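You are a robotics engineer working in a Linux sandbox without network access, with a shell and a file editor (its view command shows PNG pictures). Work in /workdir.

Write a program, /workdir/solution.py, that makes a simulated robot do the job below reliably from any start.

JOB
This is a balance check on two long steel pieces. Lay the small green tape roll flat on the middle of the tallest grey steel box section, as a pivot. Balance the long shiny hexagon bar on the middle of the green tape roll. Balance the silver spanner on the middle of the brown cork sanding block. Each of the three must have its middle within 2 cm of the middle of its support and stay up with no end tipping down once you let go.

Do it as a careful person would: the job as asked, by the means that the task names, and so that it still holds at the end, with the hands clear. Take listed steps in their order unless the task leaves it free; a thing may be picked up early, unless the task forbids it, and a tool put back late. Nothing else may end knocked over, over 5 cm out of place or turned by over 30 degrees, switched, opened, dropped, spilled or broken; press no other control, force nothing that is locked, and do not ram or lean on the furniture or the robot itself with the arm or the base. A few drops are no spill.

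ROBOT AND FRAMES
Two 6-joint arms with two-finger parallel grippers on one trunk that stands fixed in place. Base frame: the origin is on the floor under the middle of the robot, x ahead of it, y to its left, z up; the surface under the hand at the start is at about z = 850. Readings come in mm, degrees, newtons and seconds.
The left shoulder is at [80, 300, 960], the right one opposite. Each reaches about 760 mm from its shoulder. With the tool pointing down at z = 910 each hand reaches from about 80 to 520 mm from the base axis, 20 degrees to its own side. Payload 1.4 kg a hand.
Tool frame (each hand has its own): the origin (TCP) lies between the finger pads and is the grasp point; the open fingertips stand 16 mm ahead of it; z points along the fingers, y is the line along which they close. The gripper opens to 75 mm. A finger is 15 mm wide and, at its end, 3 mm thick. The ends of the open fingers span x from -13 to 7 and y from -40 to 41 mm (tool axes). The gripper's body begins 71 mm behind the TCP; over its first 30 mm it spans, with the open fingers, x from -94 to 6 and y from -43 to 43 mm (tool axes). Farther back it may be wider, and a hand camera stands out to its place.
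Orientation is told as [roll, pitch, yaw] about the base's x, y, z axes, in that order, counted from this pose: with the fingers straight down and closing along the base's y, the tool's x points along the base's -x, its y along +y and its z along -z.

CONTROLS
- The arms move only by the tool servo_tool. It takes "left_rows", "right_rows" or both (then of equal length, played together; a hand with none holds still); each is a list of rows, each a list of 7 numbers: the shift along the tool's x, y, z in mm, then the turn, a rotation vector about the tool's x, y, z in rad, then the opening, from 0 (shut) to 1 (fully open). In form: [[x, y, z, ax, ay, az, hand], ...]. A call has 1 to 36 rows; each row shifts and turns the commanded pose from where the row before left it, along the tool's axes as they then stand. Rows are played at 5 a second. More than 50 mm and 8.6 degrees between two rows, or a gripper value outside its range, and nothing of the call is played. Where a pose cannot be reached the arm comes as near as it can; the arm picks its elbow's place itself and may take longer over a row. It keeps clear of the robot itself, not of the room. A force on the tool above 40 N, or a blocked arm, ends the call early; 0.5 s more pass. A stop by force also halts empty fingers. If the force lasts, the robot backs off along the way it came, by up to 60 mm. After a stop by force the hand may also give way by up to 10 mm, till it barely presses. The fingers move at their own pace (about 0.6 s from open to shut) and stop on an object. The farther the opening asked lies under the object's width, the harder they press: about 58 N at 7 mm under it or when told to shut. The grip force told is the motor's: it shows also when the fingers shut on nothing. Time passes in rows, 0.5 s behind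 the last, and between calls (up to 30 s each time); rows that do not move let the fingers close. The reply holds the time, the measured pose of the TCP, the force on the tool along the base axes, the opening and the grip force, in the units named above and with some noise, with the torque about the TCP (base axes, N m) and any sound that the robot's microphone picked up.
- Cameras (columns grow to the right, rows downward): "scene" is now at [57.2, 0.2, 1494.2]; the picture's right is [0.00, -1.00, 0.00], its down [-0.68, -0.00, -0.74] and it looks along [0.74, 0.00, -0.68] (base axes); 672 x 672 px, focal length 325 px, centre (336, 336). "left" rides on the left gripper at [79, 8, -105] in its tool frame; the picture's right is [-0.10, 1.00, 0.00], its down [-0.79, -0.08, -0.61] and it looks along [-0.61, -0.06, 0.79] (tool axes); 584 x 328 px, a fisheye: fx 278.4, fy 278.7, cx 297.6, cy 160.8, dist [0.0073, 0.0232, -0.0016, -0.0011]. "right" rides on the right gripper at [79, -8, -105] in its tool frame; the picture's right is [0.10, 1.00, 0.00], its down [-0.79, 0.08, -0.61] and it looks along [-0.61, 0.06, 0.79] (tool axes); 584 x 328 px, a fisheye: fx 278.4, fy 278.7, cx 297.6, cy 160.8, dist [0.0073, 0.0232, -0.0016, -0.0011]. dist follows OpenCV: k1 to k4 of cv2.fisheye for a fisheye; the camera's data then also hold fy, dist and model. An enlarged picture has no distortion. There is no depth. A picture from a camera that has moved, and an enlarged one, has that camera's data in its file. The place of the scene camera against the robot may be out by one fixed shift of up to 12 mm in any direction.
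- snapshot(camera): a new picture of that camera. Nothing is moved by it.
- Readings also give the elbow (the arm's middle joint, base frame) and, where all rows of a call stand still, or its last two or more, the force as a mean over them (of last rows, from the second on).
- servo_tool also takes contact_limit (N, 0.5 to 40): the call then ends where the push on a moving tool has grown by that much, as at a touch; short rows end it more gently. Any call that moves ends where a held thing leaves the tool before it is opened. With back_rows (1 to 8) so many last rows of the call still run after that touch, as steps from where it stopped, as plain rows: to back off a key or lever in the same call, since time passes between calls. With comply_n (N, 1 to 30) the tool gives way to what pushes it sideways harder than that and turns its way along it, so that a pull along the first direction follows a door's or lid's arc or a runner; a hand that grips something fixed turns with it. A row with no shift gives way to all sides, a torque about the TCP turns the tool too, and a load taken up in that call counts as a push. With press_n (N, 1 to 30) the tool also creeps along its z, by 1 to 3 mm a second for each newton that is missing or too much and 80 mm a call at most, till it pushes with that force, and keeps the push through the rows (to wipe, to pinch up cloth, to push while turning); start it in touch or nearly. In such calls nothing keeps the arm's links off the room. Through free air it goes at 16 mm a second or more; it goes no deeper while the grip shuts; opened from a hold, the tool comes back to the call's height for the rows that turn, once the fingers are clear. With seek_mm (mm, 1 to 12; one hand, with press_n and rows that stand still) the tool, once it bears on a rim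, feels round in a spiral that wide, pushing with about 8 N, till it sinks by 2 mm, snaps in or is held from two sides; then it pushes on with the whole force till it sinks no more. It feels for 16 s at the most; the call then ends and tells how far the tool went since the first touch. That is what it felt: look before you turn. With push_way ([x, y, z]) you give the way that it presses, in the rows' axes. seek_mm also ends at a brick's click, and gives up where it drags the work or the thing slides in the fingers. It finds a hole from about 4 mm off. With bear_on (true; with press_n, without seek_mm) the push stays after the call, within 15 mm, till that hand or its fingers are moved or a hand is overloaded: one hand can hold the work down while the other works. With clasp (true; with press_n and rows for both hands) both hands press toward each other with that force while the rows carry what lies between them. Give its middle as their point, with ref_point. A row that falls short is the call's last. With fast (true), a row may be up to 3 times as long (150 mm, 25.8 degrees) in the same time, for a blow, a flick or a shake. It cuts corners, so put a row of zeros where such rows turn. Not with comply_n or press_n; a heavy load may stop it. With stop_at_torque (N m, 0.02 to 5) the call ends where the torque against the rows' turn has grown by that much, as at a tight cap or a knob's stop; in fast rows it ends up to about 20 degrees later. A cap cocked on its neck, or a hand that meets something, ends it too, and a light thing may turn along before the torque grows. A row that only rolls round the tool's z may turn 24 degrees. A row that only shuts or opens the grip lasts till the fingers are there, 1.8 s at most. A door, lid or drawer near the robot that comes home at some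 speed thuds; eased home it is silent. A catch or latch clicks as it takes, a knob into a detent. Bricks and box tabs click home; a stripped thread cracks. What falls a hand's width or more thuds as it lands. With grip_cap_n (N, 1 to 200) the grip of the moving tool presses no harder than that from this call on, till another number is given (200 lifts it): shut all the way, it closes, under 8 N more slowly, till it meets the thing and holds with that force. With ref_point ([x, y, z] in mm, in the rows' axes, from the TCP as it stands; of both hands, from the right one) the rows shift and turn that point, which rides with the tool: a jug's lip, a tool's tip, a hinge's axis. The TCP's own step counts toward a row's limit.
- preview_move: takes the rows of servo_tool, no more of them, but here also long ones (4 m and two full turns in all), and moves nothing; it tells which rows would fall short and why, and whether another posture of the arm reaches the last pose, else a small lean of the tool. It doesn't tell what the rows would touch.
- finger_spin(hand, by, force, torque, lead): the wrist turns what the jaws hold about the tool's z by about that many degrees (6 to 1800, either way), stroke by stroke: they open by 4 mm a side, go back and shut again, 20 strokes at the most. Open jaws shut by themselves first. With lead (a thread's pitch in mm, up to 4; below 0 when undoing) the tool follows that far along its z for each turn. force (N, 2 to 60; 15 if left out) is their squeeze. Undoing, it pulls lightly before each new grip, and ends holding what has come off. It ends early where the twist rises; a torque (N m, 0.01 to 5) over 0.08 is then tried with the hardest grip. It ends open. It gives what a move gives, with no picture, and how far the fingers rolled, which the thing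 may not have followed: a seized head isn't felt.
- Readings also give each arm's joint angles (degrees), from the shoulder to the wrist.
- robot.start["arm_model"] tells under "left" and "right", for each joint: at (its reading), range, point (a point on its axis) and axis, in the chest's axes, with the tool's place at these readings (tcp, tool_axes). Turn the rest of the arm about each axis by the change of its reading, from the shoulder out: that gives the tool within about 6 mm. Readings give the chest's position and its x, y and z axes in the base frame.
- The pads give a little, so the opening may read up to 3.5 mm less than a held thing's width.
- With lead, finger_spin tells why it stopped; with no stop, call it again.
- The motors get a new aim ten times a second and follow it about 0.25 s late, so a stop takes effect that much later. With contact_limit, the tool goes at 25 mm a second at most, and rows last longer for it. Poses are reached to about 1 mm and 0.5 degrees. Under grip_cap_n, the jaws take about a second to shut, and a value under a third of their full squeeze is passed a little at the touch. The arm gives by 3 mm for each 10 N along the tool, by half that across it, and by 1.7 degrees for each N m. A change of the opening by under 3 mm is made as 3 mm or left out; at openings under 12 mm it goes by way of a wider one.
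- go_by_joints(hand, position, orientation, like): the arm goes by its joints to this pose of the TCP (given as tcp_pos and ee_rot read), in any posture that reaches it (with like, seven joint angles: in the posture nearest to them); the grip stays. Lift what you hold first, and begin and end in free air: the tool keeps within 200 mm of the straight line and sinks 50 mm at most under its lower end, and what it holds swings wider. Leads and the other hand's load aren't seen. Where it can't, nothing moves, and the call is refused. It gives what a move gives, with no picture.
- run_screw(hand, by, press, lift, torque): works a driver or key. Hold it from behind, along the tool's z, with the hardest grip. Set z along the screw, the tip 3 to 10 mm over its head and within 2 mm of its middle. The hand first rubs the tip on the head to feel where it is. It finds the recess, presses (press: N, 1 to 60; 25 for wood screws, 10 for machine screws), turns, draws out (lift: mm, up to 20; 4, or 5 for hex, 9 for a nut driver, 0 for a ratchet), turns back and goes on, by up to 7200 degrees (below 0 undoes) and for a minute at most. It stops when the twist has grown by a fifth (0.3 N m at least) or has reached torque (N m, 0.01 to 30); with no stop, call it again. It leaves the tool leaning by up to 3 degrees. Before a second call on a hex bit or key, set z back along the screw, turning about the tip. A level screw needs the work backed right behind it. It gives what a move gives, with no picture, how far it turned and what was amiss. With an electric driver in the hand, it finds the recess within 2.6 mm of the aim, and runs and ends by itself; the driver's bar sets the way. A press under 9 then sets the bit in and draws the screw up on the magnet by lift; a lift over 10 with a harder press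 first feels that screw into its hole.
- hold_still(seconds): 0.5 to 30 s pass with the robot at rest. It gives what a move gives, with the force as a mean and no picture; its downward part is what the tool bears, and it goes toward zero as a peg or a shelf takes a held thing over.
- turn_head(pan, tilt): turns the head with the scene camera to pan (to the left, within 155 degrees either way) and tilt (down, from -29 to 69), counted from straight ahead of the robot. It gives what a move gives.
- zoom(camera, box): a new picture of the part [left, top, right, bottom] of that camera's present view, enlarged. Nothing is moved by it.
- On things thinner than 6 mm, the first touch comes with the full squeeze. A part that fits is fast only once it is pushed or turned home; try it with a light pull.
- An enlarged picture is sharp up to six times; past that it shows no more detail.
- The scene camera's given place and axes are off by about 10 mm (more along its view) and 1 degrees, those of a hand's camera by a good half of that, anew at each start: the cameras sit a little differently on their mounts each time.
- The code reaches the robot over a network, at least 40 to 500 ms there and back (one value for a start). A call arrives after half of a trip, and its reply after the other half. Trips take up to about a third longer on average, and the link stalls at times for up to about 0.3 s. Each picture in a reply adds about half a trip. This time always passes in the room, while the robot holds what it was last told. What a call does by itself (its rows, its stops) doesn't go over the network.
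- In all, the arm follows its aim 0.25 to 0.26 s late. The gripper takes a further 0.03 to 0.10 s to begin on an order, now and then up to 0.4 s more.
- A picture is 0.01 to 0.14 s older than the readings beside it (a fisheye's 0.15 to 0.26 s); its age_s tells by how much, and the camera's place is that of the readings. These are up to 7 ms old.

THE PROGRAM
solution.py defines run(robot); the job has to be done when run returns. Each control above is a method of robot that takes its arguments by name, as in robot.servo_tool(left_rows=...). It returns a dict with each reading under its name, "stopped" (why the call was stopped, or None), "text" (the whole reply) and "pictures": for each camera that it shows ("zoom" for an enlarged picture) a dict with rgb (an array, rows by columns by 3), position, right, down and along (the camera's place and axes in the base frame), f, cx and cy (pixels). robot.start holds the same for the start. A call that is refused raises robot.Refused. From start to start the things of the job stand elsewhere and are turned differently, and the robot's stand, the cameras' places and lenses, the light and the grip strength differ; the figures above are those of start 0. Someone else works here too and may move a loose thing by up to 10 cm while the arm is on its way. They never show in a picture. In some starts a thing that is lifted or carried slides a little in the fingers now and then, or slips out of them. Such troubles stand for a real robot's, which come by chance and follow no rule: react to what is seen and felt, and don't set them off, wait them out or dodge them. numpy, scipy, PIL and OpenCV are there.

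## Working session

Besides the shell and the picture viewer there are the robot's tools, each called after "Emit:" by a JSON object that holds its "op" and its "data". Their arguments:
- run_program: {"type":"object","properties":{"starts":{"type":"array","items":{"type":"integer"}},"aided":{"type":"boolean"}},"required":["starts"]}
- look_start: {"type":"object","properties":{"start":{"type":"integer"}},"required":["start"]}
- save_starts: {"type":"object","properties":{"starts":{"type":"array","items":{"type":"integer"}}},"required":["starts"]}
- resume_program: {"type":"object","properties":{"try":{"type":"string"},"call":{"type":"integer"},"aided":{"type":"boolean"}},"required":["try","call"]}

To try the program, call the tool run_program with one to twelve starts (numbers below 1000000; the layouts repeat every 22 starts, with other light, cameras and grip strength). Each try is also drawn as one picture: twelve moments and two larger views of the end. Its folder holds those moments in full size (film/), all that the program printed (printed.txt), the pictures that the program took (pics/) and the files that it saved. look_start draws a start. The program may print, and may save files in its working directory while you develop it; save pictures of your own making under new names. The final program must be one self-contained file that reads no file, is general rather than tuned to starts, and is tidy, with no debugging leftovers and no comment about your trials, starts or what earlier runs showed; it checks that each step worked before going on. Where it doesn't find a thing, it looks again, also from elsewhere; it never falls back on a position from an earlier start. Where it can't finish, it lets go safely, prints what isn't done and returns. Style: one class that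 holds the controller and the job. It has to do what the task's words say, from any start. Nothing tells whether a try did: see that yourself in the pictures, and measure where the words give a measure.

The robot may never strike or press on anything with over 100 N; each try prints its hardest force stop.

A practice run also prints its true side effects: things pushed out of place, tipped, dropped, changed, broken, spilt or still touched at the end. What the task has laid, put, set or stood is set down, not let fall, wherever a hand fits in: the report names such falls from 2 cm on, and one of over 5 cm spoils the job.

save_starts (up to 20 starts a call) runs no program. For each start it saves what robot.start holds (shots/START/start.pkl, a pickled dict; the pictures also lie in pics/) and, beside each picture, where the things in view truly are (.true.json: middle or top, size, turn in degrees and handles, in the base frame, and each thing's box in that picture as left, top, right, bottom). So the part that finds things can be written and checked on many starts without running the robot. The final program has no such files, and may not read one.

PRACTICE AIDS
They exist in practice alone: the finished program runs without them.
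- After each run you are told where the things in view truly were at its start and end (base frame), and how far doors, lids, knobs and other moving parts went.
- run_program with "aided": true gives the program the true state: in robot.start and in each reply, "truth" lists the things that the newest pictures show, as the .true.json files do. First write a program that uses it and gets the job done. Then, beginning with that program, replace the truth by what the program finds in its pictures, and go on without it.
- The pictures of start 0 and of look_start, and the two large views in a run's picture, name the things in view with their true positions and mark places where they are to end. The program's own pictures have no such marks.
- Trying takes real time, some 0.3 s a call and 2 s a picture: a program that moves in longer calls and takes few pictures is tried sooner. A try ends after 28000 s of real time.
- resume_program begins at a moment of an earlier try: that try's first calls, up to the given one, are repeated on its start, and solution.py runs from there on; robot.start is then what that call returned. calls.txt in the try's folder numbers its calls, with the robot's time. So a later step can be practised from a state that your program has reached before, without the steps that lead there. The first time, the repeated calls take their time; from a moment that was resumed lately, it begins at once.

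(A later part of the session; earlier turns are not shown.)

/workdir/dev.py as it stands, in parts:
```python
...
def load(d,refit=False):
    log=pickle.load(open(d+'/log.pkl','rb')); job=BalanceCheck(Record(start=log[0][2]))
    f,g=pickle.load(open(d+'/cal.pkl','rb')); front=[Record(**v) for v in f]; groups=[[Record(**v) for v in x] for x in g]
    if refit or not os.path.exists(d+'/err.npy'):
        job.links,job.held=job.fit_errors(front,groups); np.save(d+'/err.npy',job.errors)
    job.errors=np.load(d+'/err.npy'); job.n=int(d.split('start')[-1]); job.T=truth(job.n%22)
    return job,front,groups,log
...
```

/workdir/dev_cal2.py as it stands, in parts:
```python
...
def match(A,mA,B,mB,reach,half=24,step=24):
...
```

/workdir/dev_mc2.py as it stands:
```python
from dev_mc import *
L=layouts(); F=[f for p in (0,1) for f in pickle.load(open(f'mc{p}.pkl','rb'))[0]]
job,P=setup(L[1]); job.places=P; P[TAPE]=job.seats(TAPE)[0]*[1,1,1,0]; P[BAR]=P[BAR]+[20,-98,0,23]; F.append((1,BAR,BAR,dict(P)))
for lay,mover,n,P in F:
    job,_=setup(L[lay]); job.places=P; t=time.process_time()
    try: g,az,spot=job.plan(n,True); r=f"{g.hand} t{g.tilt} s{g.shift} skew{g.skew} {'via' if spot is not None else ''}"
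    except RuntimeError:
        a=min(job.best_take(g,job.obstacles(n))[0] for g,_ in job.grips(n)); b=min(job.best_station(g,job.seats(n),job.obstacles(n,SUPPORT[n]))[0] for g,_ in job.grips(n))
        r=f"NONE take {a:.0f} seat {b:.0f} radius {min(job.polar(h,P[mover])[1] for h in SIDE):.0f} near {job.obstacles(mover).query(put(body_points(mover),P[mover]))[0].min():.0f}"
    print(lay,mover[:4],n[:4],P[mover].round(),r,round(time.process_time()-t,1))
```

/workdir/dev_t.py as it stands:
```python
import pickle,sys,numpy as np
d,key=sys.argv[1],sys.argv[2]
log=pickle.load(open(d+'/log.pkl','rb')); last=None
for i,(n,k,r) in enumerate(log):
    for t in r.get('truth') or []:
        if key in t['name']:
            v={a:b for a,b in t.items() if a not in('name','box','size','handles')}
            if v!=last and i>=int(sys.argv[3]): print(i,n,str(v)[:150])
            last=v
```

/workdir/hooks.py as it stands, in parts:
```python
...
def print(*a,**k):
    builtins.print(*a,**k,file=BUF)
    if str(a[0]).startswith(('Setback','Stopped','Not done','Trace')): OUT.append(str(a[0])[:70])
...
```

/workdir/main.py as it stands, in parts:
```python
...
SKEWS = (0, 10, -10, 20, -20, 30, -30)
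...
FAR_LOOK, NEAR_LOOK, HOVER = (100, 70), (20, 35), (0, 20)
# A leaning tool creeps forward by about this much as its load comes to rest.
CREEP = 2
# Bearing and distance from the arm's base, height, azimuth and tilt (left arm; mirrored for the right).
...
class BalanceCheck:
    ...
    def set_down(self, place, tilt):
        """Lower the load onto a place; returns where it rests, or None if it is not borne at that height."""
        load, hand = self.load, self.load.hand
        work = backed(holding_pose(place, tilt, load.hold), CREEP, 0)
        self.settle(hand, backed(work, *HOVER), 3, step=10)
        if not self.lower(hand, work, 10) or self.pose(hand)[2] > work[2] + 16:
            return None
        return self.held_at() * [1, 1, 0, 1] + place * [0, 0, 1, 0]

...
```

Emit:
{"op": "run_program", "data": {"starts": [321,323,330,337,338,333], "aided": true}}

```text
start 321: the program ran to its end; ended at 325 s after 234 calls; force stops 0; side effects: none; picture: runs/025_start321/film.png
truly, at the start (base frame, mm): insulating tape middle [448.0, -300.0, 859.0], turned 109.0 degrees; tall box section middle [566.0, -322.0, 890.0], turned 72.0 degrees; spanner middle [487.0, 226.0, 854.0], turned 0.0 degrees; sanding block middle [474.0, 338.0, 865.0], turned -112.0 degrees; hexagon bar middle [466.0, 36.0, 858.0], turned 0.0 degrees; black tube clamp pad middle [696.0, 350.0, 951.0], slid to 0.0 (shut -10.0, open 48.0); black tube clamp head middle [694.0, 350.0, 995.0], turned to 0.0 degrees (shut -170.0, open 170.0); black tube clamp screw middle [689.0, 350.0, 1127.0], turned to 0.0 degrees (shut -900.0, open 4320.0); wide box section middle [750.0, 150.0, 870.0], turned -90.0 degrees; black tube clamp arm middle [823.0, 350.0,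 1000.0], slid to 0.0 (shut -106.0, open 64.0)
truly, at the end (base frame, mm): insulating tape middle [448.0, -300.0, 859.0], turned 109.0 degrees; tall box section middle [566.0, -322.0, 890.0], turned 72.0 degrees; spanner middle [477.0, 337.0, 882.0], turned 5.0 degrees; sanding block middle [475.0, 340.0, 865.0], turned -112.0 degrees; hexagon bar middle [466.0, 36.0, 858.0], turned 0.0 degrees
truly, parts that move: black tube clamp pad slides from -10 (shut) to 48 (open) mm: 0 at the start, 0 to 0 on the way, 0 at the end; black tube clamp head turns from -170 (shut) to 170 (open) degrees: 0 at the start, 0 to 0 on the way, 0 at the end; black tube clamp screw turns from -900 (shut) to 4320 (open) degrees: 0 at the start, 0 to 0 on the way, 0 at the end; black tube clamp arm slides from -106 (shut) to 64 (open) mm: 0 at the start, 0 to 0 on the way, 0 at the end; yellow arm clamp screw turns from -1800 (shut) to 4320 (open) degrees: 0 at the start, 0 to 0 on the way, 0 at the end; yellow arm clamp pad slides from -20 (shut) to 48 (open) mm: 0 at the start, 0 to 0 on the way, 0 at the end; yellow arm clamp arm slides from -88 (shut) to 64 (open) mm: -0 at the start, -0 to -0 on the way, -0 at the end; locking bolt head turns from 0 (shut) to 360 (open) degrees: 0 at the start, 0 to 0 on the way, 0 at the end
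['Setback: the spanner is no longer where it was.', 'turn_over -> tilt 179', 'flipped', 'turn_over -> tilt 1', 'Not done: the tape roll was not seen to lie on the middle of the tall ', 'Not done: the hexagon bar was not seen to lie on the middle of the tap'] 6 [142.1, 338.2, 3.7]

start 323: the program ran to its end; ended at 357 s after 221 calls; force stops 0; side effects: none; picture: runs/025_start323/film.png
truly, at the start (base frame, mm): insulating tape middle [464.0, -1.0, 859.0], turned 72.0 degrees; tall box section middle [579.0, 81.0, 890.0], turned 1.0 degrees; spanner middle [518.0, 286.0, 854.0], turned 0.0 degrees; sanding block middle [462.0, 466.0, 865.0], turned 25.0 degrees; hexagon bar middle [498.0, 175.0, 858.0], turned 0.0 degrees; square tube middle [650.0, -360.0, 870.0], turned -90.0 degrees; yellow arm clamp pad middle [699.0, -200.0, 912.0], slid to 0.0 (shut -20.0, open 48.0); black tube clamp pad middle [696.0, 200.0, 951.0], slid to 0.0 (shut -10.0, open 48.0); black tube clamp head middle [694.0, 200.0, 995.0], turned to 0.0 degrees (shut -170.0, open 170.0); yellow arm clamp screw middle [693.0, -200.0, 1097.0], turned to 0.0 degrees (shut -1800.0, open 4320.0); black tube clamp screw middle [689.0, 200.0, 1127.0], turned to 0.0 degrees (shut -900.0, open 4320.0); yellow arm clamp arm middle [774.0, -200.0, 969.0], slid to -0.0 (shut -88.0, open 64.0); locking bolt head middle [750.0, -500.0, 882.0], turned to 0.0 degrees (shut 0.0, open 360.0); scale stop middle [750.0, 500.0, 862.0], turned -90.0 degrees; angle stop middle [763.0, -500.0, 937.0], turned 0.0 degrees
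truly, at the end (base frame, mm): insulating tape middle [464.0, -1.0, 859.0], turned 72.0 degrees; tall box section middle [579.0, 81.0, 890.0], turned 1.0 degrees; spanner middle [462.0, 467.0, 882.0], turned 25.0 degrees; sanding block middle [462.0, 466.0, 865.0], turned 25.0 degrees; hexagon bar middle [498.0, 175.0, 858.0], turned 0.0 degrees
truly, parts that move: yellow arm clamp pad slides from -20 (shut) to 48 (open) mm: 0 at the start, 0 to 0 on the way, 0 at the end; black tube clamp pad slides from -10 (shut) to 48 (open) mm: 0 at the start, 0 to 0 on the way, 0 at the end; black tube clamp head turns from -170 (shut) to 170 (open) degrees: 0 at the start, 0 to 0 on the way, 0 at the end; yellow arm clamp screw turns from -1800 (shut) to 4320 (open) degrees: 0 at the start, 0 to 0 on the way, 0 at the end; black tube clamp screw turns from -900 (shut) to 4320 (open) degrees: 0 at the start, 0 to 0 on the way, 0 at the end; yellow arm clamp arm slides from -88 (shut) to 64 (open) mm: -0 at the start, -0 to -0 on the way, -0 at the end; locking bolt head turns from 0 (shut) to 360 (open) degrees: 0 at the start, 0 to 0 on the way, 0 at the end; black tube clamp arm slides from -106 (shut) to 64 (open) mm: 0 at the start, 0 to 0 on the way, 0 at the end
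['turn_over -> tilt 179', 'flipped', 'turn_over -> tilt 1', 'Not done: the tape roll was not seen to lie on the middle of the tall ', 'Not done: the hexagon bar was not seen to lie on the middle of the tap'] 5 [163.6, 180.9, 1.2]

start 330: the program ran to its end; ended at 445 s after 281 calls; force stops 0; side effects: none; picture: runs/025_start330/film.png
truly, at the start (base frame, mm): insulating tape middle [452.0, -259.0, 859.0], turned 129.0 degrees; tall box section middle [599.0, -287.0, 890.0], turned -47.0 degrees; spanner middle [609.0, 107.0, 854.0], turned 4.0 degrees; sanding block middle [559.0, 407.0, 865.0], turned -115.0 degrees; hexagon bar middle [572.0, 36.0, 858.0], turned 0.0 degrees; square tube middle [700.0, -460.0, 870.0], turned -90.0 degrees; yellow arm clamp pad middle [749.0, -300.0, 912.0], slid to 0.0 (shut -20.0, open 48.0); yellow arm clamp screw middle [743.0, -300.0, 1097.0], turned to 0.0 degrees (shut -1800.0, open 4320.0); black tube clamp pad middle [746.0, 100.0, 951.0], slid to 0.0 (shut -10.0, open 48.0); scale stop middle [800.0, 400.0, 862.0], turned -90.0 degrees; black tube clamp head middle [744.0, 100.0, 995.0], turned to 0.0 degrees (shut -170.0, open 170.0); marker pen middle [740.0, 560.0, 859.0], turned -20.0 degrees; yellow arm clamp arm middle [824.0, -300.0, 969.0], slid to -0.0 (shut -88.0, open 64.0)
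truly, at the end (base frame, mm): insulating tape middle [452.0, -259.0, 859.0], turned 129.0 degrees; tall box section middle [599.0, -287.0, 890.0], turned -47.0 degrees; spanner middle [557.0, 408.0, 882.0], turned 10.0 degrees; sanding block middle [559.0, 407.0, 865.0], turned -115.0 degrees; hexagon bar middle [572.0, 36.0, 858.0], turned 0.0 degrees
truly, parts that move: yellow arm clamp pad slides from -20 (shut) to 48 (open) mm: 0 at the start, 0 to 0 on the way, 0 at the end; yellow arm clamp screw turns from -1800 (shut) to 4320 (open) degrees: 0 at the start, 0 to 0 on the way, 0 at the end; black tube clamp pad slides from -10 (shut) to 48 (open) mm: 0 at the start, 0 to 0 on the way, 0 at the end; black tube clamp head turns from -170 (shut) to 170 (open) degrees: 0 at the start, 0 to 0 on the way, 0 at the end; yellow arm clamp arm slides from -88 (shut) to 64 (open) mm: -0 at the start, -0 to -0 on the way, -0 at the end; black tube clamp screw turns from -900 (shut) to 4320 (open) degrees: 0 at the start, 0 to 0 on the way, 0 at the end; black tube clamp arm slides from -106 (shut) to 64 (open) mm: 0 at the start, 0 to 0 on the way, 0 at the end; locking bolt head turns from 0 (shut) to 360 (open) degrees: -0 at the start, -0 to -0 on the way, -0 at the end
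['Setback: the spanner is no longer where it was.', 'turn_over -> tilt 1', 'turn_over -> tilt 179', 'flipped', 'turn_over -> tilt 1', 'Not done: the tape roll was not seen to lie on the middle of the tall ', 'Not done: the hexagon bar was not seen to lie on the middle of the tap'] 7 [170.8, 320.5, 3.1]

start 337: the program ran to its end; ended at 385 s after 217 calls; force stops 0; side effects: none; picture: runs/025_start337/film.png
truly, at the start (base frame, mm): insulating tape middle [536.0, -192.0, 859.0], turned -156.0 degrees; tall box section middle [569.0, -340.0, 890.0], turned 162.0 degrees; spanner middle [515.0, 126.0, 854.0], turned 0.0 degrees; sanding block middle [604.0, 303.0, 865.0], turned -159.0 degrees; hexagon bar middle [556.0, -80.0, 858.0], turned 0.0 degrees; yellow arm clamp pad middle [799.0, -350.0, 912.0], slid to 0.0 (shut -20.0, open 48.0); square tube middle [750.0, -510.0, 870.0], turned -90.0 degrees; marker pen middle [790.0, 510.0, 859.0], turned -20.0 degrees
truly, at the end (base frame, mm): insulating tape middle [536.0, -192.0, 859.0], turned -156.0 degrees; tall box section middle [569.0, -340.0, 890.0], turned 162.0 degrees; spanner middle [609.0, 303.0, 882.0], turned 1.0 degrees; sanding block middle [604.0, 303.0, 865.0], turned -159.0 degrees; hexagon bar middle [556.0, -80.0, 858.0], turned 0.0 degrees
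truly, parts that move: yellow arm clamp pad slides from -20 (shut) to 48 (open) mm: 0 at the start, 0 to 0 on the way, 0 at the end; yellow arm clamp screw turns from -1800 (shut) to 4320 (open) degrees: 0 at the start, 0 to 0 on the way, 0 at the end; black tube clamp head turns from -170 (shut) to 170 (open) degrees: 0 at the start, 0 to 0 on the way, 0 at the end; black tube clamp pad slides from -10 (shut) to 48 (open) mm: 0 at the start, 0 to 0 on the way, 0 at the end; black tube clamp screw turns from -900 (shut) to 4320 (open) degrees: 0 at the start, 0 to 0 on the way, 0 at the end; yellow arm clamp arm slides from -88 (shut) to 64 (open) mm: -0 at the start, -0 to -0 on the way, -0 at the end; black tube clamp arm slides from -106 (shut) to 64 (open) mm: 0 at the start, 0 to 0 on the way, 0 at the end
['turn_over -> tilt 179', 'flipped', 'turn_over -> tilt 1', 'Not done: the tape roll was not seen to lie on the middle of the tall ', 'Not done: the hexagon bar was not seen to lie on the middle of the tap'] 5 [172.0, 116.8, 2.5]

start 338: the program ran to its end; ended at 531 s after 293 calls; force stops 0; side effects: none; picture: runs/025_start338/film.png
truly, at the start (base frame, mm): insulating tape middle [488.0, -188.0, 859.0], turned 24.0 degrees; tall box section middle [540.0, -370.0, 890.0], turned 11.0 degrees; spanner middle [650.0, 135.0, 854.0], turned 0.0 degrees; sanding block middle [612.0, 331.0, 865.0], turned 52.0 degrees; hexagon bar middle [547.0, -21.0, 858.0], turned 0.0 degrees; black tube clamp pad middle [746.0, 300.0, 951.0], slid to 0.0 (shut -10.0, open 48.0); black tube clamp head middle [744.0, 300.0, 995.0], turned to 0.0 degrees (shut -170.0, open 170.0); square tube middle [700.0, -260.0, 870.0], turned -90.0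 degrees; black tube clamp screw middle [739.0, 300.0, 1127.0], turned to 0.0 degrees (shut -900.0, open 4320.0)
truly, at the end (base frame, mm): insulating tape middle [488.0, -188.0, 859.0], turned 24.0 degrees; tall box section middle [540.0, -370.0, 890.0], turned 11.0 degrees; spanner middle [617.0, 331.0, 882.0], turned 6.0 degrees; sanding block middle [612.0, 331.0, 865.0], turned 52.0 degrees; hexagon bar middle [547.0, -21.0, 858.0], turned 0.0 degrees
truly, parts that move: black tube clamp pad slides from -10 (shut) to 48 (open) mm: 0 at the start, 0 to 0 on the way, 0 at the end; black tube clamp head turns from -170 (shut) to 170 (open) degrees: 0 at the start, 0 to 0 on the way, 0 at the end; black tube clamp screw turns from -900 (shut) to 4320 (open) degrees: 0 at the start, 0 to 0 on the way, 0 at the end; black tube clamp arm slides from -106 (shut) to 64 (open) mm: 0 at the start, 0 to 0 on the way, 0 at the end; yellow arm clamp screw turns from -1800 (shut) to 4320 (open) degrees: 0 at the start, 0 to 0 on the way, 0 at the end; yellow arm clamp pad slides from -20 (shut) to 48 (open) mm: 0 at the start, 0 to 0 on the way, 0 at the end; yellow arm clamp arm slides from -88 (shut) to 64 (open) mm: -0 at the start, -0 to -0 on the way, -0 at the end; locking bolt head turns from 0 (shut) to 360 (open) degrees: 0 at the start, 0 to 0 on the way, 0 at the end
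['turn_over -> tilt 1', 'Setback: the spanner left the fingers.', 'turn_over -> tilt 179', 'flipped', 'turn_over -> tilt 1', 'Not done: the tape roll was not seen to lie on the middle of the tall ', 'Not done: the hexagon bar was not seen to lie on the middle of the tap'] 7 [202.7, 179.1, 4.2]

start 333: the program ran to its end; ended at 325 s after 227 calls; force stops 0; side effects: none; picture: runs/025_start333/film.png
truly, at the start (base frame, mm): insulating tape middle [447.0, -294.0, 859.0], turned 134.0 degrees; tall box section middle [598.0, -425.0, 890.0], turned 132.0 degrees; spanner middle [469.0, -71.0, 854.0], turned 0.0 degrees; sanding block middle [426.0, 137.0, 865.0], turned 10.0 degrees; hexagon bar middle [676.0, -156.0, 858.0], turned 0.0 degrees; black tube clamp pad middle [746.0, 250.0, 951.0], slid to 0.0 (shut -10.0, open 48.0); black tube clamp head middle [744.0, 250.0, 995.0], turned to 0.0 degrees (shut -170.0, open 170.0); black tube clamp screw middle [739.0, 250.0, 1127.0], turned to 0.0 degrees (shut -900.0, open 4320.0)
truly, at the end (base frame, mm): insulating tape middle [447.0, -294.0, 859.0], turned 134.0 degrees; tall box section middle [598.0, -425.0, 890.0], turned 132.0 degrees; spanner middle [427.0, 142.0, 882.0], turned 50.0 degrees; sanding block middle [426.0, 137.0, 865.0], turned 11.0 degrees; hexagon bar middle [676.0, -156.0, 858.0], turned 0.0 degrees
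truly, parts that move: black tube clamp pad slides from -10 (shut) to 48 (open) mm: 0 at the start, 0 to 0 on the way, 0 at the end; black tube clamp head turns from -170 (shut) to 170 (open) degrees: 0 at the start, 0 to 0 on the way, 0 at the end; black tube clamp screw turns from -900 (shut) to 4320 (open) degrees: 0 at the start, 0 to 0 on the way, 0 at the end; black tube clamp arm slides from -106 (shut) to 64 (open) mm: 0 at the start, 0 to 0 on the way, 0 at the end; yellow arm clamp pad slides from -20 (shut) to 48 (open) mm: 0 at the start, 0 to 0 on the way, 0 at the end; yellow arm clamp screw turns from -1800 (shut) to 4320 (open) degrees: 0 at the start, 0 to 0 on the way, 0 at the end; yellow arm clamp arm slides from -88 (shut) to 64 (open) mm: -0 at the start, -0 to -0 on the way, -0 at the end; locking bolt head turns from 0 (shut) to 360 (open) degrees: 0 at the start, 0 to 0 on the way, 0 at the end
['turn_over -> tilt 179', 'flipped', 'turn_over -> tilt 1', 'Not done: the tape roll was not seen to lie on the middle of the tall ', 'Not done: the hexagon bar was not seen to lie on the middle of the tap'] 5 [216.7, 268.2, 3.2]
```

```bash
cd /workdir && python - <<'E'
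import pickle,glob,numpy as np
for d in sorted(glob.glob('runs/025_*')):
    log=pickle.load(open(d+'/log.pkl','rb')); T=None; on=None; seq=[]
    for i,(n,k,r) in enumerate(log):
        for t in r.get('truth') or []:
            if t['name']=='spanner': T=t
        if k.get('grip_cap_n')==2: on='left' if 'left_rows' in k else 'right'; seq=[]; i0=i
        if on and n=='servo_tool':
            seq.append(f"{T['tilt']}/{T['foot_top_z'][0]-850:.0f}/{r[on+'_opening']:.0f}")
            if k.get('tag')=='lower' or r[on+'_opening']<10: print(d[9:],i0,on,log[i0+1][2][on+'_grasp_force'],' '.join(seq),str(r['stopped'] or '')[:60]); on=None
E
grep -v "  find" runs/025_start338/out.txt | sed -n 8,16p
```

```text
start321 111 left 4.7 1/-2/19 32/-2/19 37/-1/19 63/-1/19 69/18/19 113/28/19 116/-1/19 142/-1/19 173/-2/19 176/-2/19 
start321 157 left 4.9 179/-2/19 152/-2/19 141/-1/19 120/-1/19 118/33/19 70/31/19 72/-1/19 70/-1/19 33/-2/19 36/-1/19 10/-2/19 8/-2/19 
start323 93 left 6.0 1/-2/18 31/-2/18 34/-2/18 61/-1/18 70/15/18 111/34/18 110/24/18 120/-1/18 144/-1/18 172/-2/18 175/-2/18 
start323 141 left 6.4 179/-2/18 153/-2/18 145/-2/18 121/-1/18 119/37/18 74/15/18 73/-1/18 73/-1/18 33/-1/18 36/-1/18 11/-2/19 10/-2/18 7/-2/18 
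start330 156 left 5.8 1/-2/18 31/-2/19 36/-2/19 69/-1/19 68/-1/18 70/-1/19 73/15/19 110/28/19 117/-1/19 144/-1/19 173/-2/19 178/-2/19 
start330 205 left 6.0 179/-2/19 155/-2/19 142/-1/19 123/5/19 120/37/19 74/26/18 74/-1/19 74/-1/18 35/-2/19 37/-1/19 11/-2/19 10/-2/19 
start333 98 right 6.0 1/-2/19 29/-2/19 36/-2/19 58/3/19 53/41/19 101/36/19 102/24/19 110/-1/19 141/-1/19 170/-2/19 173/-2/19 
start333 148 right 5.8 179/-2/19 152/-2/19 144/-2/19 122/3/19 120/42/19 74/11/19 72/-1/19 72/-1/19 36/-2/19 38/-2/19 11/-2/19 9/-2/19 
start337 94 left 4.9 1/-2/18 32/-2/19 36/-2/19 69/-1/19 68/-1/19 68/3/19 68/15/19 113/41/19 112/31/19 119/-1/19 141/-1/19 171/-2/19 174/-2/19 
start337 142 left 4.8 179/-2/19 152/-2/19 142/-1/19 120/-1/19 108/28/19 64/27/19 70/-1/18 40/-1/19 9/-2/19 8/-2/19 
start338 146 left 0.1 1/-2/18 1/-2/0 stopped in row 8 (left hand): the held thing left the tool; 
start338 172 left 5.8 1/-2/18 31/-2/19 35/-1/19 68/0/19 67/-1/18 67/2/19 68/16/19 113/36/19 116/-1/19 140/-2/19 172/-2/19 175/-2/19 
start338 216 left 5.3 179/-2/18 154/-2/19 142/-2/19 123/-1/19 112/29/18 68/24/19 71/-1/18 69/-1/18 33/-1/19 34/-1/19 10/-2/19 9/-2/18 7/-2/19 
   lower True [ 4.8 -2.7 -0.8  0.1  1.6] n 9 Fz [0.9, 1.9, 3.0, 3.0]
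upside False [0.53 0.48] 1
turn_over call 126 [515.  81. 854. -18.]
   confirm span True 0.66 shift [1.5 1.3] err [0.5 0.7] call 131
   confirm span True 0.64 shift [ 1.  -0.3] err [1.5 0.4] call 135
   lower True [ 0.6  0.5 -0.9 -0.1  0.3] n 8 Fz [2.2, 5.4, 6.7, 8.1]
Setback: the spanner left the fingers.
upside False [0.53 0.48 0.43] 1
turn_over call 155 [504.  87. 854. -19.]
```

```bash
cd /workdir && cp main.py old/main_025.py && cat > scen_s.py <<'E'

_L=Logged
class Logged(_L):
    def plan(s,name,seated,spots):
        global SKEWS
        k=int(s.state['time']*10)%4; SKEWS=((20,-20),(-20,20),(30,-30),(-30,30))[k] if s.tries[name]<2 else (0,10,-10,20,-20)
        return super().plan(name,seated,spots)
E
cat main.py hooks.py scen_s.py > solution.py
```

```text
(no output)
```

Emit:
{"op": "run_program", "data": {"starts": [331,335,340,346], "aided": true}}

```text
start 331: the program ran to its end; ended at 323 s after 229 calls; force stops 0; side effects: none; picture: runs/026_start331/film.png
truly, at the start (base frame, mm): insulating tape middle [395.0, -173.0, 859.0], turned -174.0 degrees; tall box section middle [521.0, -269.0, 890.0], turned -11.0 degrees; spanner middle [542.0, 83.0, 854.0], turned 0.0 degrees; sanding block middle [510.0, 207.0, 865.0], turned 63.0 degrees; hexagon bar middle [587.0, -89.0, 858.0], turned 0.0 degrees; black tube clamp pad middle [746.0, 250.0, 951.0], slid to 0.0 (shut -10.0, open 48.0); black tube clamp head middle [744.0, 250.0, 995.0], turned to 0.0 degrees (shut -170.0, open 170.0); square tube middle [700.0, -310.0, 870.0], turned -90.0 degrees; black tube clamp screw middle [739.0, 250.0, 1127.0], turned to 0.0 degrees (shut -900.0, open 4320.0)
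truly, at the end (base frame, mm): insulating tape middle [525.0, -270.0, 939.0], turned 170.0 degrees; tall box section middle [521.0, -269.0, 890.0], turned -11.0 degrees; spanner middle [516.0, 205.0, 882.0], turned -9.0 degrees; sanding block middle [510.0, 206.0, 865.0], turned 63.0 degrees; hexagon bar middle [521.0, -267.0, 956.0], turned 6.0 degrees
truly, parts that move: black tube clamp pad slides from -10 (shut) to 48 (open) mm: 0 at the start, 0 to 0 on the way, 0 at the end; black tube clamp head turns from -170 (shut) to 170 (open) degrees: 0 at the start, 0 to 0 on the way, 0 at the end; black tube clamp screw turns from -900 (shut) to 4320 (open) degrees: 0 at the start, 0 to 0 on the way, 0 at the end; black tube clamp arm slides from -106 (shut) to 64 (open) mm: 0 at the start, 0 to 0 on the way, 0 at the end; yellow arm clamp pad slides from -20 (shut) to 48 (open) mm: 0 at the start, 0 to 0 on the way, 0 at the end; yellow arm clamp screw turns from -1800 (shut) to 4320 (open) degrees: 0 at the start, 0 to 0 on the way, 0 at the end; yellow arm clamp arm slides from -88 (shut) to 64 (open) mm: -0 at the start, -0 to -0 on the way, -0 at the end; locking bolt head turns from 0 (shut) to 360 (open) degrees: 0 at the start, 0 to 0 on the way, 0 at the end
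['Setback: the tape roll is no longer where it was.'] 1 [4.1, 6.0, 4.8]

start 335: the program ran to its end; ended at 296 s after 212 calls; force stops 0; side effects: none; picture: runs/026_start335/film.png
truly, at the start (base frame, mm): insulating tape middle [370.0, 5.0, 859.0], turned -143.0 degrees; tall box section middle [475.0, -151.0, 890.0], turned 50.0 degrees; spanner middle [415.0, 346.0, 854.0], turned 0.0 degrees; sanding block middle [541.0, 482.0, 865.0], turned 74.0 degrees; hexagon bar middle [356.0, 147.0, 858.0], turned 0.0 degrees; square tube middle [600.0, -310.0, 870.0], turned -90.0 degrees; black tube clamp pad middle [646.0, 250.0, 951.0], slid to 0.0 (shut -10.0, open 48.0); black tube clamp head middle [644.0, 250.0, 995.0], turned to 0.0 degrees (shut -170.0, open 170.0); yellow arm clamp pad middle [649.0, -150.0, 912.0], slid to 0.0 (shut -20.0, open 48.0); locking bolt head middle [700.0, -450.0, 882.0], turned to 0.0 degrees (shut 0.0, open 360.0); black tube clamp screw middle [639.0, 250.0, 1127.0], turned to 0.0 degrees (shut -900.0, open 4320.0); yellow arm clamp screw middle [643.0, -150.0, 1097.0], turned to 0.0 degrees (shut -1800.0, open 4320.0); yellow arm clamp arm middle [724.0, -150.0, 969.0], slid to -0.0 (shut -88.0, open 64.0); angle stop middle [713.0, -450.0, 937.0], turned 0.0 degrees; wide box section middle [700.0, 50.0, 870.0], turned -90.0 degrees; scale stop middle [700.0, 550.0, 862.0], turned -90.0 degrees
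truly, at the end (base frame, mm): insulating tape middle [472.0, -151.0, 939.0], turned -170.0 degrees; tall box section middle [475.0, -151.0, 890.0], turned 50.0 degrees; spanner middle [546.0, 482.0, 882.0], turned 21.0 degrees; sanding block middle [541.0, 482.0, 865.0], turned 74.0 degrees; hexagon bar middle [476.0, -148.0, 956.0], turned 20.0 degrees
truly, parts that move: black tube clamp pad slides from -10 (shut) to 48 (open) mm: 0 at the start, 0 to 0 on the way, 0 at the end; black tube clamp head turns from -170 (shut) to 170 (open) degrees: 0 at the start, 0 to 0 on the way, 0 at the end; yellow arm clamp pad slides from -20 (shut) to 48 (open) mm: 0 at the start, 0 to 0 on the way, 0 at the end; locking bolt head turns from 0 (shut) to 360 (open) degrees: 0 at the start, 0 to 0 on the way, -0 at the end; black tube clamp screw turns from -900 (shut) to 4320 (open) degrees: 0 at the start, 0 to 0 on the way, 0 at the end; yellow arm clamp screw turns from -1800 (shut) to 4320 (open) degrees: 0 at the start, 0 to 0 on the way, 0 at the end; yellow arm clamp arm slides from -88 (shut) to 64 (open) mm: -0 at the start, -0 to -0 on the way, -0 at the end; black tube clamp arm slides from -106 (shut) to 64 (open) mm: 0 at the start, 0 to 0 on the way, 0 at the end
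[] 0 [2.3, 3.8, 3.8]

start 340: the program ran to its end; ended at 333 s after 244 calls; force stops 0; side effects: none; picture: runs/026_start340/film.png
truly, at the start (base frame, mm): insulating tape middle [583.0, -153.0, 859.0], turned -8.0 degrees; tall box section middle [624.0, -345.0, 890.0], turned -83.0 degrees; spanner middle [631.0, 136.0, 854.0], turned 0.0 degrees; sanding block middle [469.0, 308.0, 865.0], turned 87.0 degrees; hexagon bar middle [532.0, -84.0, 858.0], turned 0.0 degrees; square tube middle [750.0, -410.0, 870.0], turned -90.0 degrees; yellow arm clamp pad middle [799.0, -250.0, 912.0], slid to 0.0 (shut -20.0, open 48.0); black tube clamp pad middle [796.0, 150.0, 951.0], slid to 0.0 (shut -10.0, open 48.0); black tube clamp head middle [794.0, 150.0, 995.0], turned to 0.0 degrees (shut -170.0, open 170.0)
truly, at the end (base frame, mm): insulating tape middle [622.0, -344.0, 939.0], turned -52.0 degrees; tall box section middle [624.0, -345.0, 890.0], turned -83.0 degrees; spanner middle [474.0, 308.0, 882.0], turned 0.0 degrees; sanding block middle [469.0, 308.0, 865.0], turned 87.0 degrees; hexagon bar middle [630.0, -346.0, 956.0], turned -4.0 degrees
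truly, parts that move: yellow arm clamp pad slides from -20 (shut) to 48 (open) mm: 0 at the start, 0 to 0 on the way, 0 at the end; black tube clamp pad slides from -10 (shut) to 48 (open) mm: 0 at the start, 0 to 0 on the way, 0 at the end; black tube clamp head turns from -170 (shut) to 170 (open) degrees: 0 at the start, 0 to 0 on the way, 0 at the end; black tube clamp screw turns from -900 (shut) to 4320 (open) degrees: 0 at the start, 0 to 0 on the way, 0 at the end; yellow arm clamp screw turns from -1800 (shut) to 4320 (open) degrees: 0 at the start, 0 to 0 on the way, 0 at the end; yellow arm clamp arm slides from -88 (shut) to 64 (open) mm: -0 at the start, -0 to -0 on the way, -0 at the end; locking bolt head turns from 0 (shut) to 360 (open) degrees: 0 at the start, 0 to 0 on the way, 0 at the end; black tube clamp arm slides from -106 (shut) to 64 (open) mm: 0 at the start, 0 to 0 on the way, 0 at the end
['Setback: the fingers did not close on the spanner.'] 1 [1.7, 7.7, 4.5]

start 346: the program ran to its end; ended at 377 s after 220 calls; force stops 0; side effects: none; picture: runs/026_start346/film.png
truly, at the start (base frame, mm): insulating tape middle [452.0, -154.0, 859.0], turned -8.0 degrees; tall box section middle [668.0, -135.0, 890.0], turned 76.0 degrees; spanner middle [398.0, 219.0, 854.0], turned 0.0 degrees; sanding block middle [480.0, 328.0, 865.0], turned -160.0 degrees; hexagon bar middle [512.0, -17.0, 858.0], turned 0.0 degrees; square tube middle [650.0, -360.0, 870.0], turned -90.0 degrees; yellow arm clamp pad middle [699.0, -200.0, 912.0], slid to 0.0 (shut -20.0, open 48.0); black tube clamp pad middle [696.0, 200.0, 951.0], slid to 0.0 (shut -10.0, open 48.0); black tube clamp head middle [694.0, 200.0, 995.0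], turned to 0.0 degrees (shut -170.0, open 170.0); yellow arm clamp screw middle [693.0, -200.0, 1097.0], turned to 0.0 degrees (shut -1800.0, open 4320.0); black tube clamp screw middle [689.0, 200.0, 1127.0], turned to 0.0 degrees (shut -900.0, open 4320.0); yellow arm clamp arm middle [774.0, -200.0, 969.0], slid to -0.0 (shut -88.0, open 64.0); scale stop middle [750.0, 500.0, 862.0], turned -90.0 degrees; locking bolt head middle [750.0, -500.0, 882.0], turned to 0.0 degrees (shut 0.0, open 360.0); angle stop middle [763.0, -500.0, 937.0], turned 0.0 degrees
truly, at the end (base frame, mm): insulating tape middle [667.0, -132.0, 939.0], turned -52.0 degrees; tall box section middle [668.0, -135.0, 890.0], turned 76.0 degrees; spanner middle [488.0, 330.0, 882.0], turned 5.0 degrees; sanding block middle [480.0, 328.0, 865.0], turned -160.0 degrees; hexagon bar middle [679.0, -126.0, 956.0], turned 16.0 degrees
truly, parts that move: yellow arm clamp pad slides from -20 (shut) to 48 (open) mm: 0 at the start, 0 to 0 on the way, 0 at the end; black tube clamp pad slides from -10 (shut) to 48 (open) mm: 0 at the start, 0 to 0 on the way, 0 at the end; black tube clamp head turns from -170 (shut) to 170 (open) degrees: 0 at the start, 0 to 0 on the way, 0 at the end; yellow arm clamp screw turns from -1800 (shut) to 4320 (open) degrees: 0 at the start, 0 to 0 on the way, 0 at the end; black tube clamp screw turns from -900 (shut) to 4320 (open) degrees: 0 at the start, 0 to 0 on the way, 0 at the end; yellow arm clamp arm slides from -88 (shut) to 64 (open) mm: -0 at the start, -0 to -0 on the way, -0 at the end; locking bolt head turns from 0 (shut) to 360 (open) degrees: 0 at the start, 0 to 0 on the way, 0 at the end; black tube clamp arm slides from -106 (shut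) to 64 (open) mm: 0 at the start, 0 to 0 on the way, 0 at the end
[] 0 [4.2, 12.7, 6.8]
```

```bash
cd /workdir && for n in 331 335 340 346; do echo == $n; grep -A8 "^hexagon bar\|^spanner" runs/026_start$n/out.txt | grep "skew\|inhand\|lower\|Setback" | cut -c1-120; done; python dev_t.py runs/026_start346 hexagon 120 | cut -c1-120 | tail -24
```

```text
== 331
hexagon bar right skew 20 tilt 30 shift 0 az 0 spot None call 128
   lower False [ 0.3 -0.  -1.3  0.1 -0.1] n 4 Fz [2.1, 2.3, 1.3, 3.5]
   inhand hexa [-3.7  4.1  1.1] 1 13.3
   lower True [ 2.2 -0.  -0.7  0.2  0.4] n 8 Fz [1.9, 1.7, 3.8, 4.9]
spanner left skew -20 tilt 24 shift 0 az -1 spot None call 175
   lower True [ 0.8 -0.9 -0.7 -0.1  0.5] n 9 Fz [2.0, 6.1, 5.7, 7.7]
   inhand span [ 3.2 -3.5 -1. ] 2 12.2
   lower True [ 2.8  0.1 -0.9 -0.   0.7] n 8 Fz [0.5, 1.8, 2.4, 3.4]
== 335
hexagon bar right skew 30 tilt 27 shift 0 az 0 spot None call 119
   lower False [ 0.3  1.   0.4 -0.   0.1] n 6 Fz [1.4, -0.2, 1.5, 2.0]
   inhand hexa [1.2 4.  1.7] 1 13.4
   lower True [3.3 0.2 1.4 0.  0.6] n 6 Fz [-3.0, -3.5, -0.7, 3.8]
spanner left skew 20 tilt 21 shift 0 az 0 spot None call 167
   lower True [ 0.9  0.3 -0.6 -0.  -0.2] n 8 Fz [3.4, 6.7, 7.1, 8.1]
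   inhand span [ 5.4 -1.9 -0.8] 2 12.5
   lower True [ 1.1  0.1  0.8 -0.1 -0. ] n 5 Fz [-1.5, 0.2, 3.2, 4.8]
== 340
hexagon bar right skew 30 tilt 39 shift 0 az 0 spot None call 123
   lower False [ 0.   0.9  0.5 -0.1 -0.2] n 5 Fz [2.8, 0.0, 3.1, 0.4]
   inhand hexa [5.5 1.8 0.2] 1 13.3
   lower True [ 3.4 -0.4  1.6  0.3  0.7] n 5 Fz [1.2, 1.7, 2.4, -1.7]
spanner left skew -30 tilt 36 shift 0 az 0 spot None call 171
   lower True [-0.   0.1 -0.6  0.   0.2] n 7 Fz [0.7, 3.0, 5.1, 5.1]
Setback: the fingers did not close on the spanner.
spanner left skew 0 tilt 36 shift 0 az -7 spot None call 197
   lower True [-1.4  0.2 -0.4 -0.1 -0.9] n 5 Fz [1.1, 3.7, 2.4, 2.1]
   inhand span [-0.7 -3.   0.9] 1 12.3
   lower True [ 7.4  0.3 -2.3 -0.1  1.8] n 10 Fz [2.1, 2.1, 3.4, 3.1]
== 346
hexagon bar right skew 30 tilt 45 shift 24 az 0 spot None call 117
   lower False [ 0.5 -0.4 -0.   0.1 -0. ] n 5 Fz [1.3, 1.2, 2.3, 1.8]
   inhand hexa [ 2.8  2.5 -0.6] 1 13.3
   lower True [ 8.3  1.5  1.2 -0.2  2.3] n 9 Fz [2.1, 2.3, 4.4, 2.6]
spanner left skew -20 tilt 21 shift 0 az 0 spot None call 172
   lower True [ 0.8 -0.3  0.3 -0.1  0.3] n 8 Fz [2.9, 5.3, 6.7, 9.1]
   inhand span [ 6.3 -2.6 -1.2] 2 12.3
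   lower True [ 3.1  0.5 -0.2 -0.2  0.7] n 8 Fz [1.6, 4.0, 5.3, 5.8]
134 servo_tool {'centre': [509.0, -7.0, 888.0], 'yaw': 29.0, 'tilt': 1, 'foot_top_z': [877.0, 898.0]}
135 servo_tool {'centre': [507.0, -8.0, 993.0], 'yaw': 29.0, 'tilt': 0, 'foot_top_z': [984.0, 1001.0]}
136 servo_tool {'centre': [648.0, -130.0, 1009.0], 'yaw': 14.0, 'tilt': 2, 'foot_top_z': [1000.0, 1018.0]}
137 servo_tool {'centre': [650.0, -133.0, 993.0], 'yaw': 15.0, 'tilt': 1, 'foot_top_z': [982.0, 1003.0]}
138 hold_still {'centre': [651.0, -133.0, 993.0], 'yaw': 15.0, 'tilt': 1, 'foot_top_z': [983.0, 1003.0]}
140 servo_tool {'centre': [672.0, -127.0, 976.0], 'yaw': 15.0, 'tilt': 1, 'foot_top_z': [967.0, 985.0]}
141 servo_tool {'centre': [670.0, -129.0, 960.0], 'yaw': 15.0, 'tilt': 2, 'foot_top_z': [948.0, 972.0]}
142 servo_tool {'centre': [669.0, -129.0, 967.0], 'yaw': 15.0, 'tilt': 2, 'foot_top_z': [955.0, 978.0]}
143 servo_tool {'centre': [669.0, -129.0, 977.0], 'yaw': 15.0, 'tilt': 1, 'foot_top_z': [968.0, 986.0]}
144 servo_tool {'centre': [668.0, -129.0, 980.0], 'yaw': 15.0, 'tilt': 1, 'foot_top_z': [970.0, 989.0]}
145 servo_tool {'centre': [670.0, -129.0, 985.0], 'yaw': 15.0, 'tilt': 0, 'foot_top_z': [977.0, 993.0]}
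146 servo_tool {'centre': [670.0, -129.0, 981.0], 'yaw': 15.0, 'tilt': 0, 'foot_top_z': [972.0, 989.0]}
147 servo_tool {'centre': [671.0, -129.0, 971.0], 'yaw': 15.0, 'tilt': 1, 'foot_top_z': [961.0, 981.0]}
148 servo_tool {'centre': [671.0, -128.0, 958.0], 'yaw': 15.0, 'tilt': 1, 'foot_top_z': [947.0, 968.0]}
149 servo_tool {'centre': [673.0, -130.0, 957.0], 'yaw': 14.0, 'tilt': 1, 'foot_top_z': [947.0, 967.0]}
150 servo_tool {'centre': [674.0, -129.0, 957.0], 'yaw': 15.0, 'tilt': 1, 'foot_top_z': [948.0, 967.0]}
151 servo_tool {'centre': [676.0, -128.0, 957.0], 'yaw': 15.0, 'tilt': 0, 'foot_top_z': [949.0, 965.0]}
152 servo_tool {'centre': [677.0, -128.0, 957.0], 'yaw': 15.0, 'tilt': 0, 'foot_top_z': [949.0, 966.0]}
153 servo_tool {'centre': [678.0, -128.0, 957.0], 'yaw': 15.0, 'tilt': 1, 'foot_top_z': [948.0, 967.0]}
154 servo_tool {'centre': [678.0, -128.0, 958.0], 'yaw': 15.0, 'tilt': 1, 'foot_top_z': [947.0, 968.0]}
155 servo_tool {'centre': [678.0, -128.0, 958.0], 'yaw': 15.0, 'tilt': 2, 'foot_top_z': [947.0, 969.0]}
156 hold_still {'centre': [678.0, -127.0, 958.0], 'yaw': 15.0, 'tilt': 1, 'foot_top_z': [947.0, 969.0]}
160 servo_tool {'centre': [679.0, -126.0, 956.0], 'yaw': 16.0, 'tilt': 30, 'foot_top_z': [945.0, 967.0]}
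161 servo_tool {'centre': [679.0, -126.0, 956.0], 'yaw': 16.0, 'tilt': 30, 'foot_top_z': [946.0, 966.0]}
```

```bash
cd /workdir && python - <<'E'
import glob,re,numpy as np,collections
R=collections.defaultdict(list)
for f in sorted(glob.glob('runs/01[3-9]_*/out.txt')+glob.glob('runs/02*/out.txt')):
    L=open(f).read().split('\n'); tilt=None
    for i,l in enumerate(L):
        m=re.match(r'(tape|hexa|span).* tilt (\d+) shift',l)
        if m: name,tilt=m.group(1),int(m.group(2))
        if 'inhand' in l and 'lower True' in L[i+1]:
            v=np.array(re.findall(r'-?\d+\.\d*',L[i+1].split(']')[0]),float)
            R[(name,tilt//6*6)].append(np.hypot(v[0],v[1])*np.sign(v[0]))
for k in sorted(R): print(k,len(R[k]),np.round(np.percentile(R[k],[10,50,90,100]),1))
E
```

```text
('hexa', 18) 2 [0.8 1.1 1.3 1.4]
('hexa', 24) 8 [1.6 2.5 5.  8.1]
('hexa', 30) 24 [1.4 2.9 5.3 6.1]
('hexa', 36) 17 [ 2.4  5.5  8.2 14. ]
('hexa', 42) 7 [3.4 6.8 8.2 8.4]
('span', 12) 2 [0.7 1.  1.3 1.4]
('span', 18) 30 [0.9 2.1 4.  6.5]
('span', 24) 12 [0.9 2.9 5.4 7.9]
('span', 30) 17 [3.2 4.7 7.5 7.9]
('span', 36) 6 [4.2 6.2 7.6 7.8]
('tape', 18) 18 [1.1 1.9 2.8 4.3]
('tape', 24) 8 [0.6 1.4 2.5 3. ]
('tape', 30) 15 [1.1 1.9 3.7 7. ]
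('tape', 36) 4 [2.7 3.9 4.1 4.1]
('tape', 42) 6 [2.3 3.6 5.  5.4]
```

```bash
cd /workdir && python - <<'E'
s=open('main.py').read()
def rep(a,b):
    global s
    assert s.count(a)==1,(a,s.count(a)); s=s.replace(a,b)
rep("""# A leaning tool creeps forward by about this much as its load comes to rest.
CREEP = 2""","""# As its load comes to rest, the tool creeps forward by about this much for each degree of its tilt.
CREEP = 0.13""")
rep("load.hold), CREEP, 0)","load.hold), CREEP * tilt, 0)")
open('main.py','w').write(s)
E
cat dev_mc.py
```

```text
# Monte Carlo: move one thing as a co-worker might, and see whether the plans still exist
from dev import *
import sys
def layouts():
    got={}
    for d in sorted(glob.glob('runs/01[2-9]*')+glob.glob('runs/02*')):
        if os.path.exists(d+'/clutter.npy') and os.path.exists(d+'/err.npy'): got[int(d.split('start')[-1])%22]=d
    return got
def setup(d):
    log=pickle.load(open(d+'/log.pkl','rb')); S=pickle.load(open(d+'/shots.pkl','rb')); job=BalanceCheck(Record(start=log[0][2]))
    job.errors=np.load(d+'/err.npy'); job.clutter=np.load(d+'/clutter.npy')
    return job,{k:v.copy() for k,v in [s for s in S if s['kind']=='hand'][0]['places'].items()}
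def cases(job,P,rng,names,count):
    for mover in names:
        k=0
        for _ in range(200):
            job.places={n:v.copy() for n,v in P.items()}
            if mover in (BAR,SPANNER,CORK): job.places[TAPE]=job.seats(TAPE)[0]*[1,1,1,0]
            if mover in (SPANNER,CORK): job.places[BAR]=job.seats(BAR)[0]*[1,1,1,0]
            p=job.places.pop(mover)+np.r_[rng.uniform(55,100)*heading(np.float64(rng.uniform(0,360))),rng.uniform(-30,30)*(1 if mover in SUPPORT else 0.15)]
            pts=put(body_points(mover),p)
            if job.obstacles().query(pts)[0].min()<8 or p[0]<min(v[0] for v in P.values())-50: continue
            job.places[mover]=p; yield mover,p
            k+=1
            if k==count: break
if __name__=='__main__':
    L=layouts(); part=int(sys.argv[1]); fails=[]; total=Counter()
    for lay in sorted(L)[part::2]:
        job,P=setup(L[lay]); rng=np.random.default_rng(lay)
        for mover,p in cases(job,P,rng,SIZE,int(sys.argv[2])):
            total[mover]+=1; before={n:v.copy() for n,v in job.places.items()}
            for n in {TAPE:[TAPE],BOX:[TAPE,BAR],BAR:[BAR],SPANNER:[SPANNER],CORK:[SPANNER]}[mover]:
                try: job.plan(n,True)
                except RuntimeError:
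                    fails.append((lay,mover,n,{a:b.copy() for a,b in job.places.items()})); break
                job.places[n]=job.seats(n)[0]*[1,1,1,0]
    pickle.dump((fails,total),open(f'mc{part}.pkl','wb')); print(sorted(L)[part::2],dict(total),Counter((f[1][:4],f[2][:4]) for f in fails))
```

```bash
cd /workdir && sed -i "s/try: job.plan(n,True)/try: job.plan(n,True,job.table_spots(n))/; s/    return job,{k:v.copy() for k,v in \[s for s in S if s\['kind'\]=='hand'\]\[0\]\['places'\].items()}/    job.first_places={k:v.copy() for k,v in [s for s in S if s['kind']=='hand'][0]['places'].items()}\n    return job,{k:v.copy() for k,v in job.first_places.items()}/; s/glob.glob('runs\/02\*')/glob.glob('runs\/02[016]*')/" dev_mc.py && sed -i "s/job.plan(n,True)/job.plan(n,True,job.table_spots(n))/" dev_mc2.py && (OMP_NUM_THREADS=1 timeout 570 python dev_mc.py 0 6 & OMP_NUM_THREADS=1 timeout 570 python dev_mc.py 1 6; wait)
```

```text
[1, 3, 5, 7, 9, 11, 13, 15, 17, 19, 21] {'tall box section': 66, 'cork block': 66, 'tape roll': 66, 'hexagon bar': 66, 'spanner': 66} Counter({('tall', 'hexa'): 2})
[0, 2, 4, 6, 8, 10, 12, 14, 16, 18, 20] {'tall box section': 66, 'cork block': 66, 'tape roll': 66, 'hexagon bar': 66, 'spanner': 66} Counter({('hexa', 'hexa'): 2, ('span', 'span'): 1, ('tall', 'hexa'): 1, ('cork', 'span'): 1})
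```

```bash
cd /workdir && sed -i 's/^job,P=setup(L\[1\]).*$//' dev_mc2.py && OMP_NUM_THREADS=1 python dev_mc2.py
```

```text
0 span span [706.  99. 854.  30.] NONE take 133 seat 0 radius 677 near 77 10.5
2 hexa hexa [ 594. -133.  858.  -26.] NONE take 131 seat 0 radius 560 near 8 15.3
12 tall hexa [509. -51. 890. -77.] NONE take 121 seat 0 radius 514 near 0 13.7
12 hexa hexa [597.  60. 858.  19.] NONE take 128 seat 0 radius 588 near 24 14.2
14 cork span [650. 102. 865. -43.] NONE take 1 seat 112 radius 622 near 8 14.4
15 tall hexa [484.  98. 890.   6.] NONE take 115 seat 0 radius 470 near 1 11.6
15 tall hexa [509.  92. 890.   1.] NONE take 113 seat 0 radius 495 near 3 11.7
```

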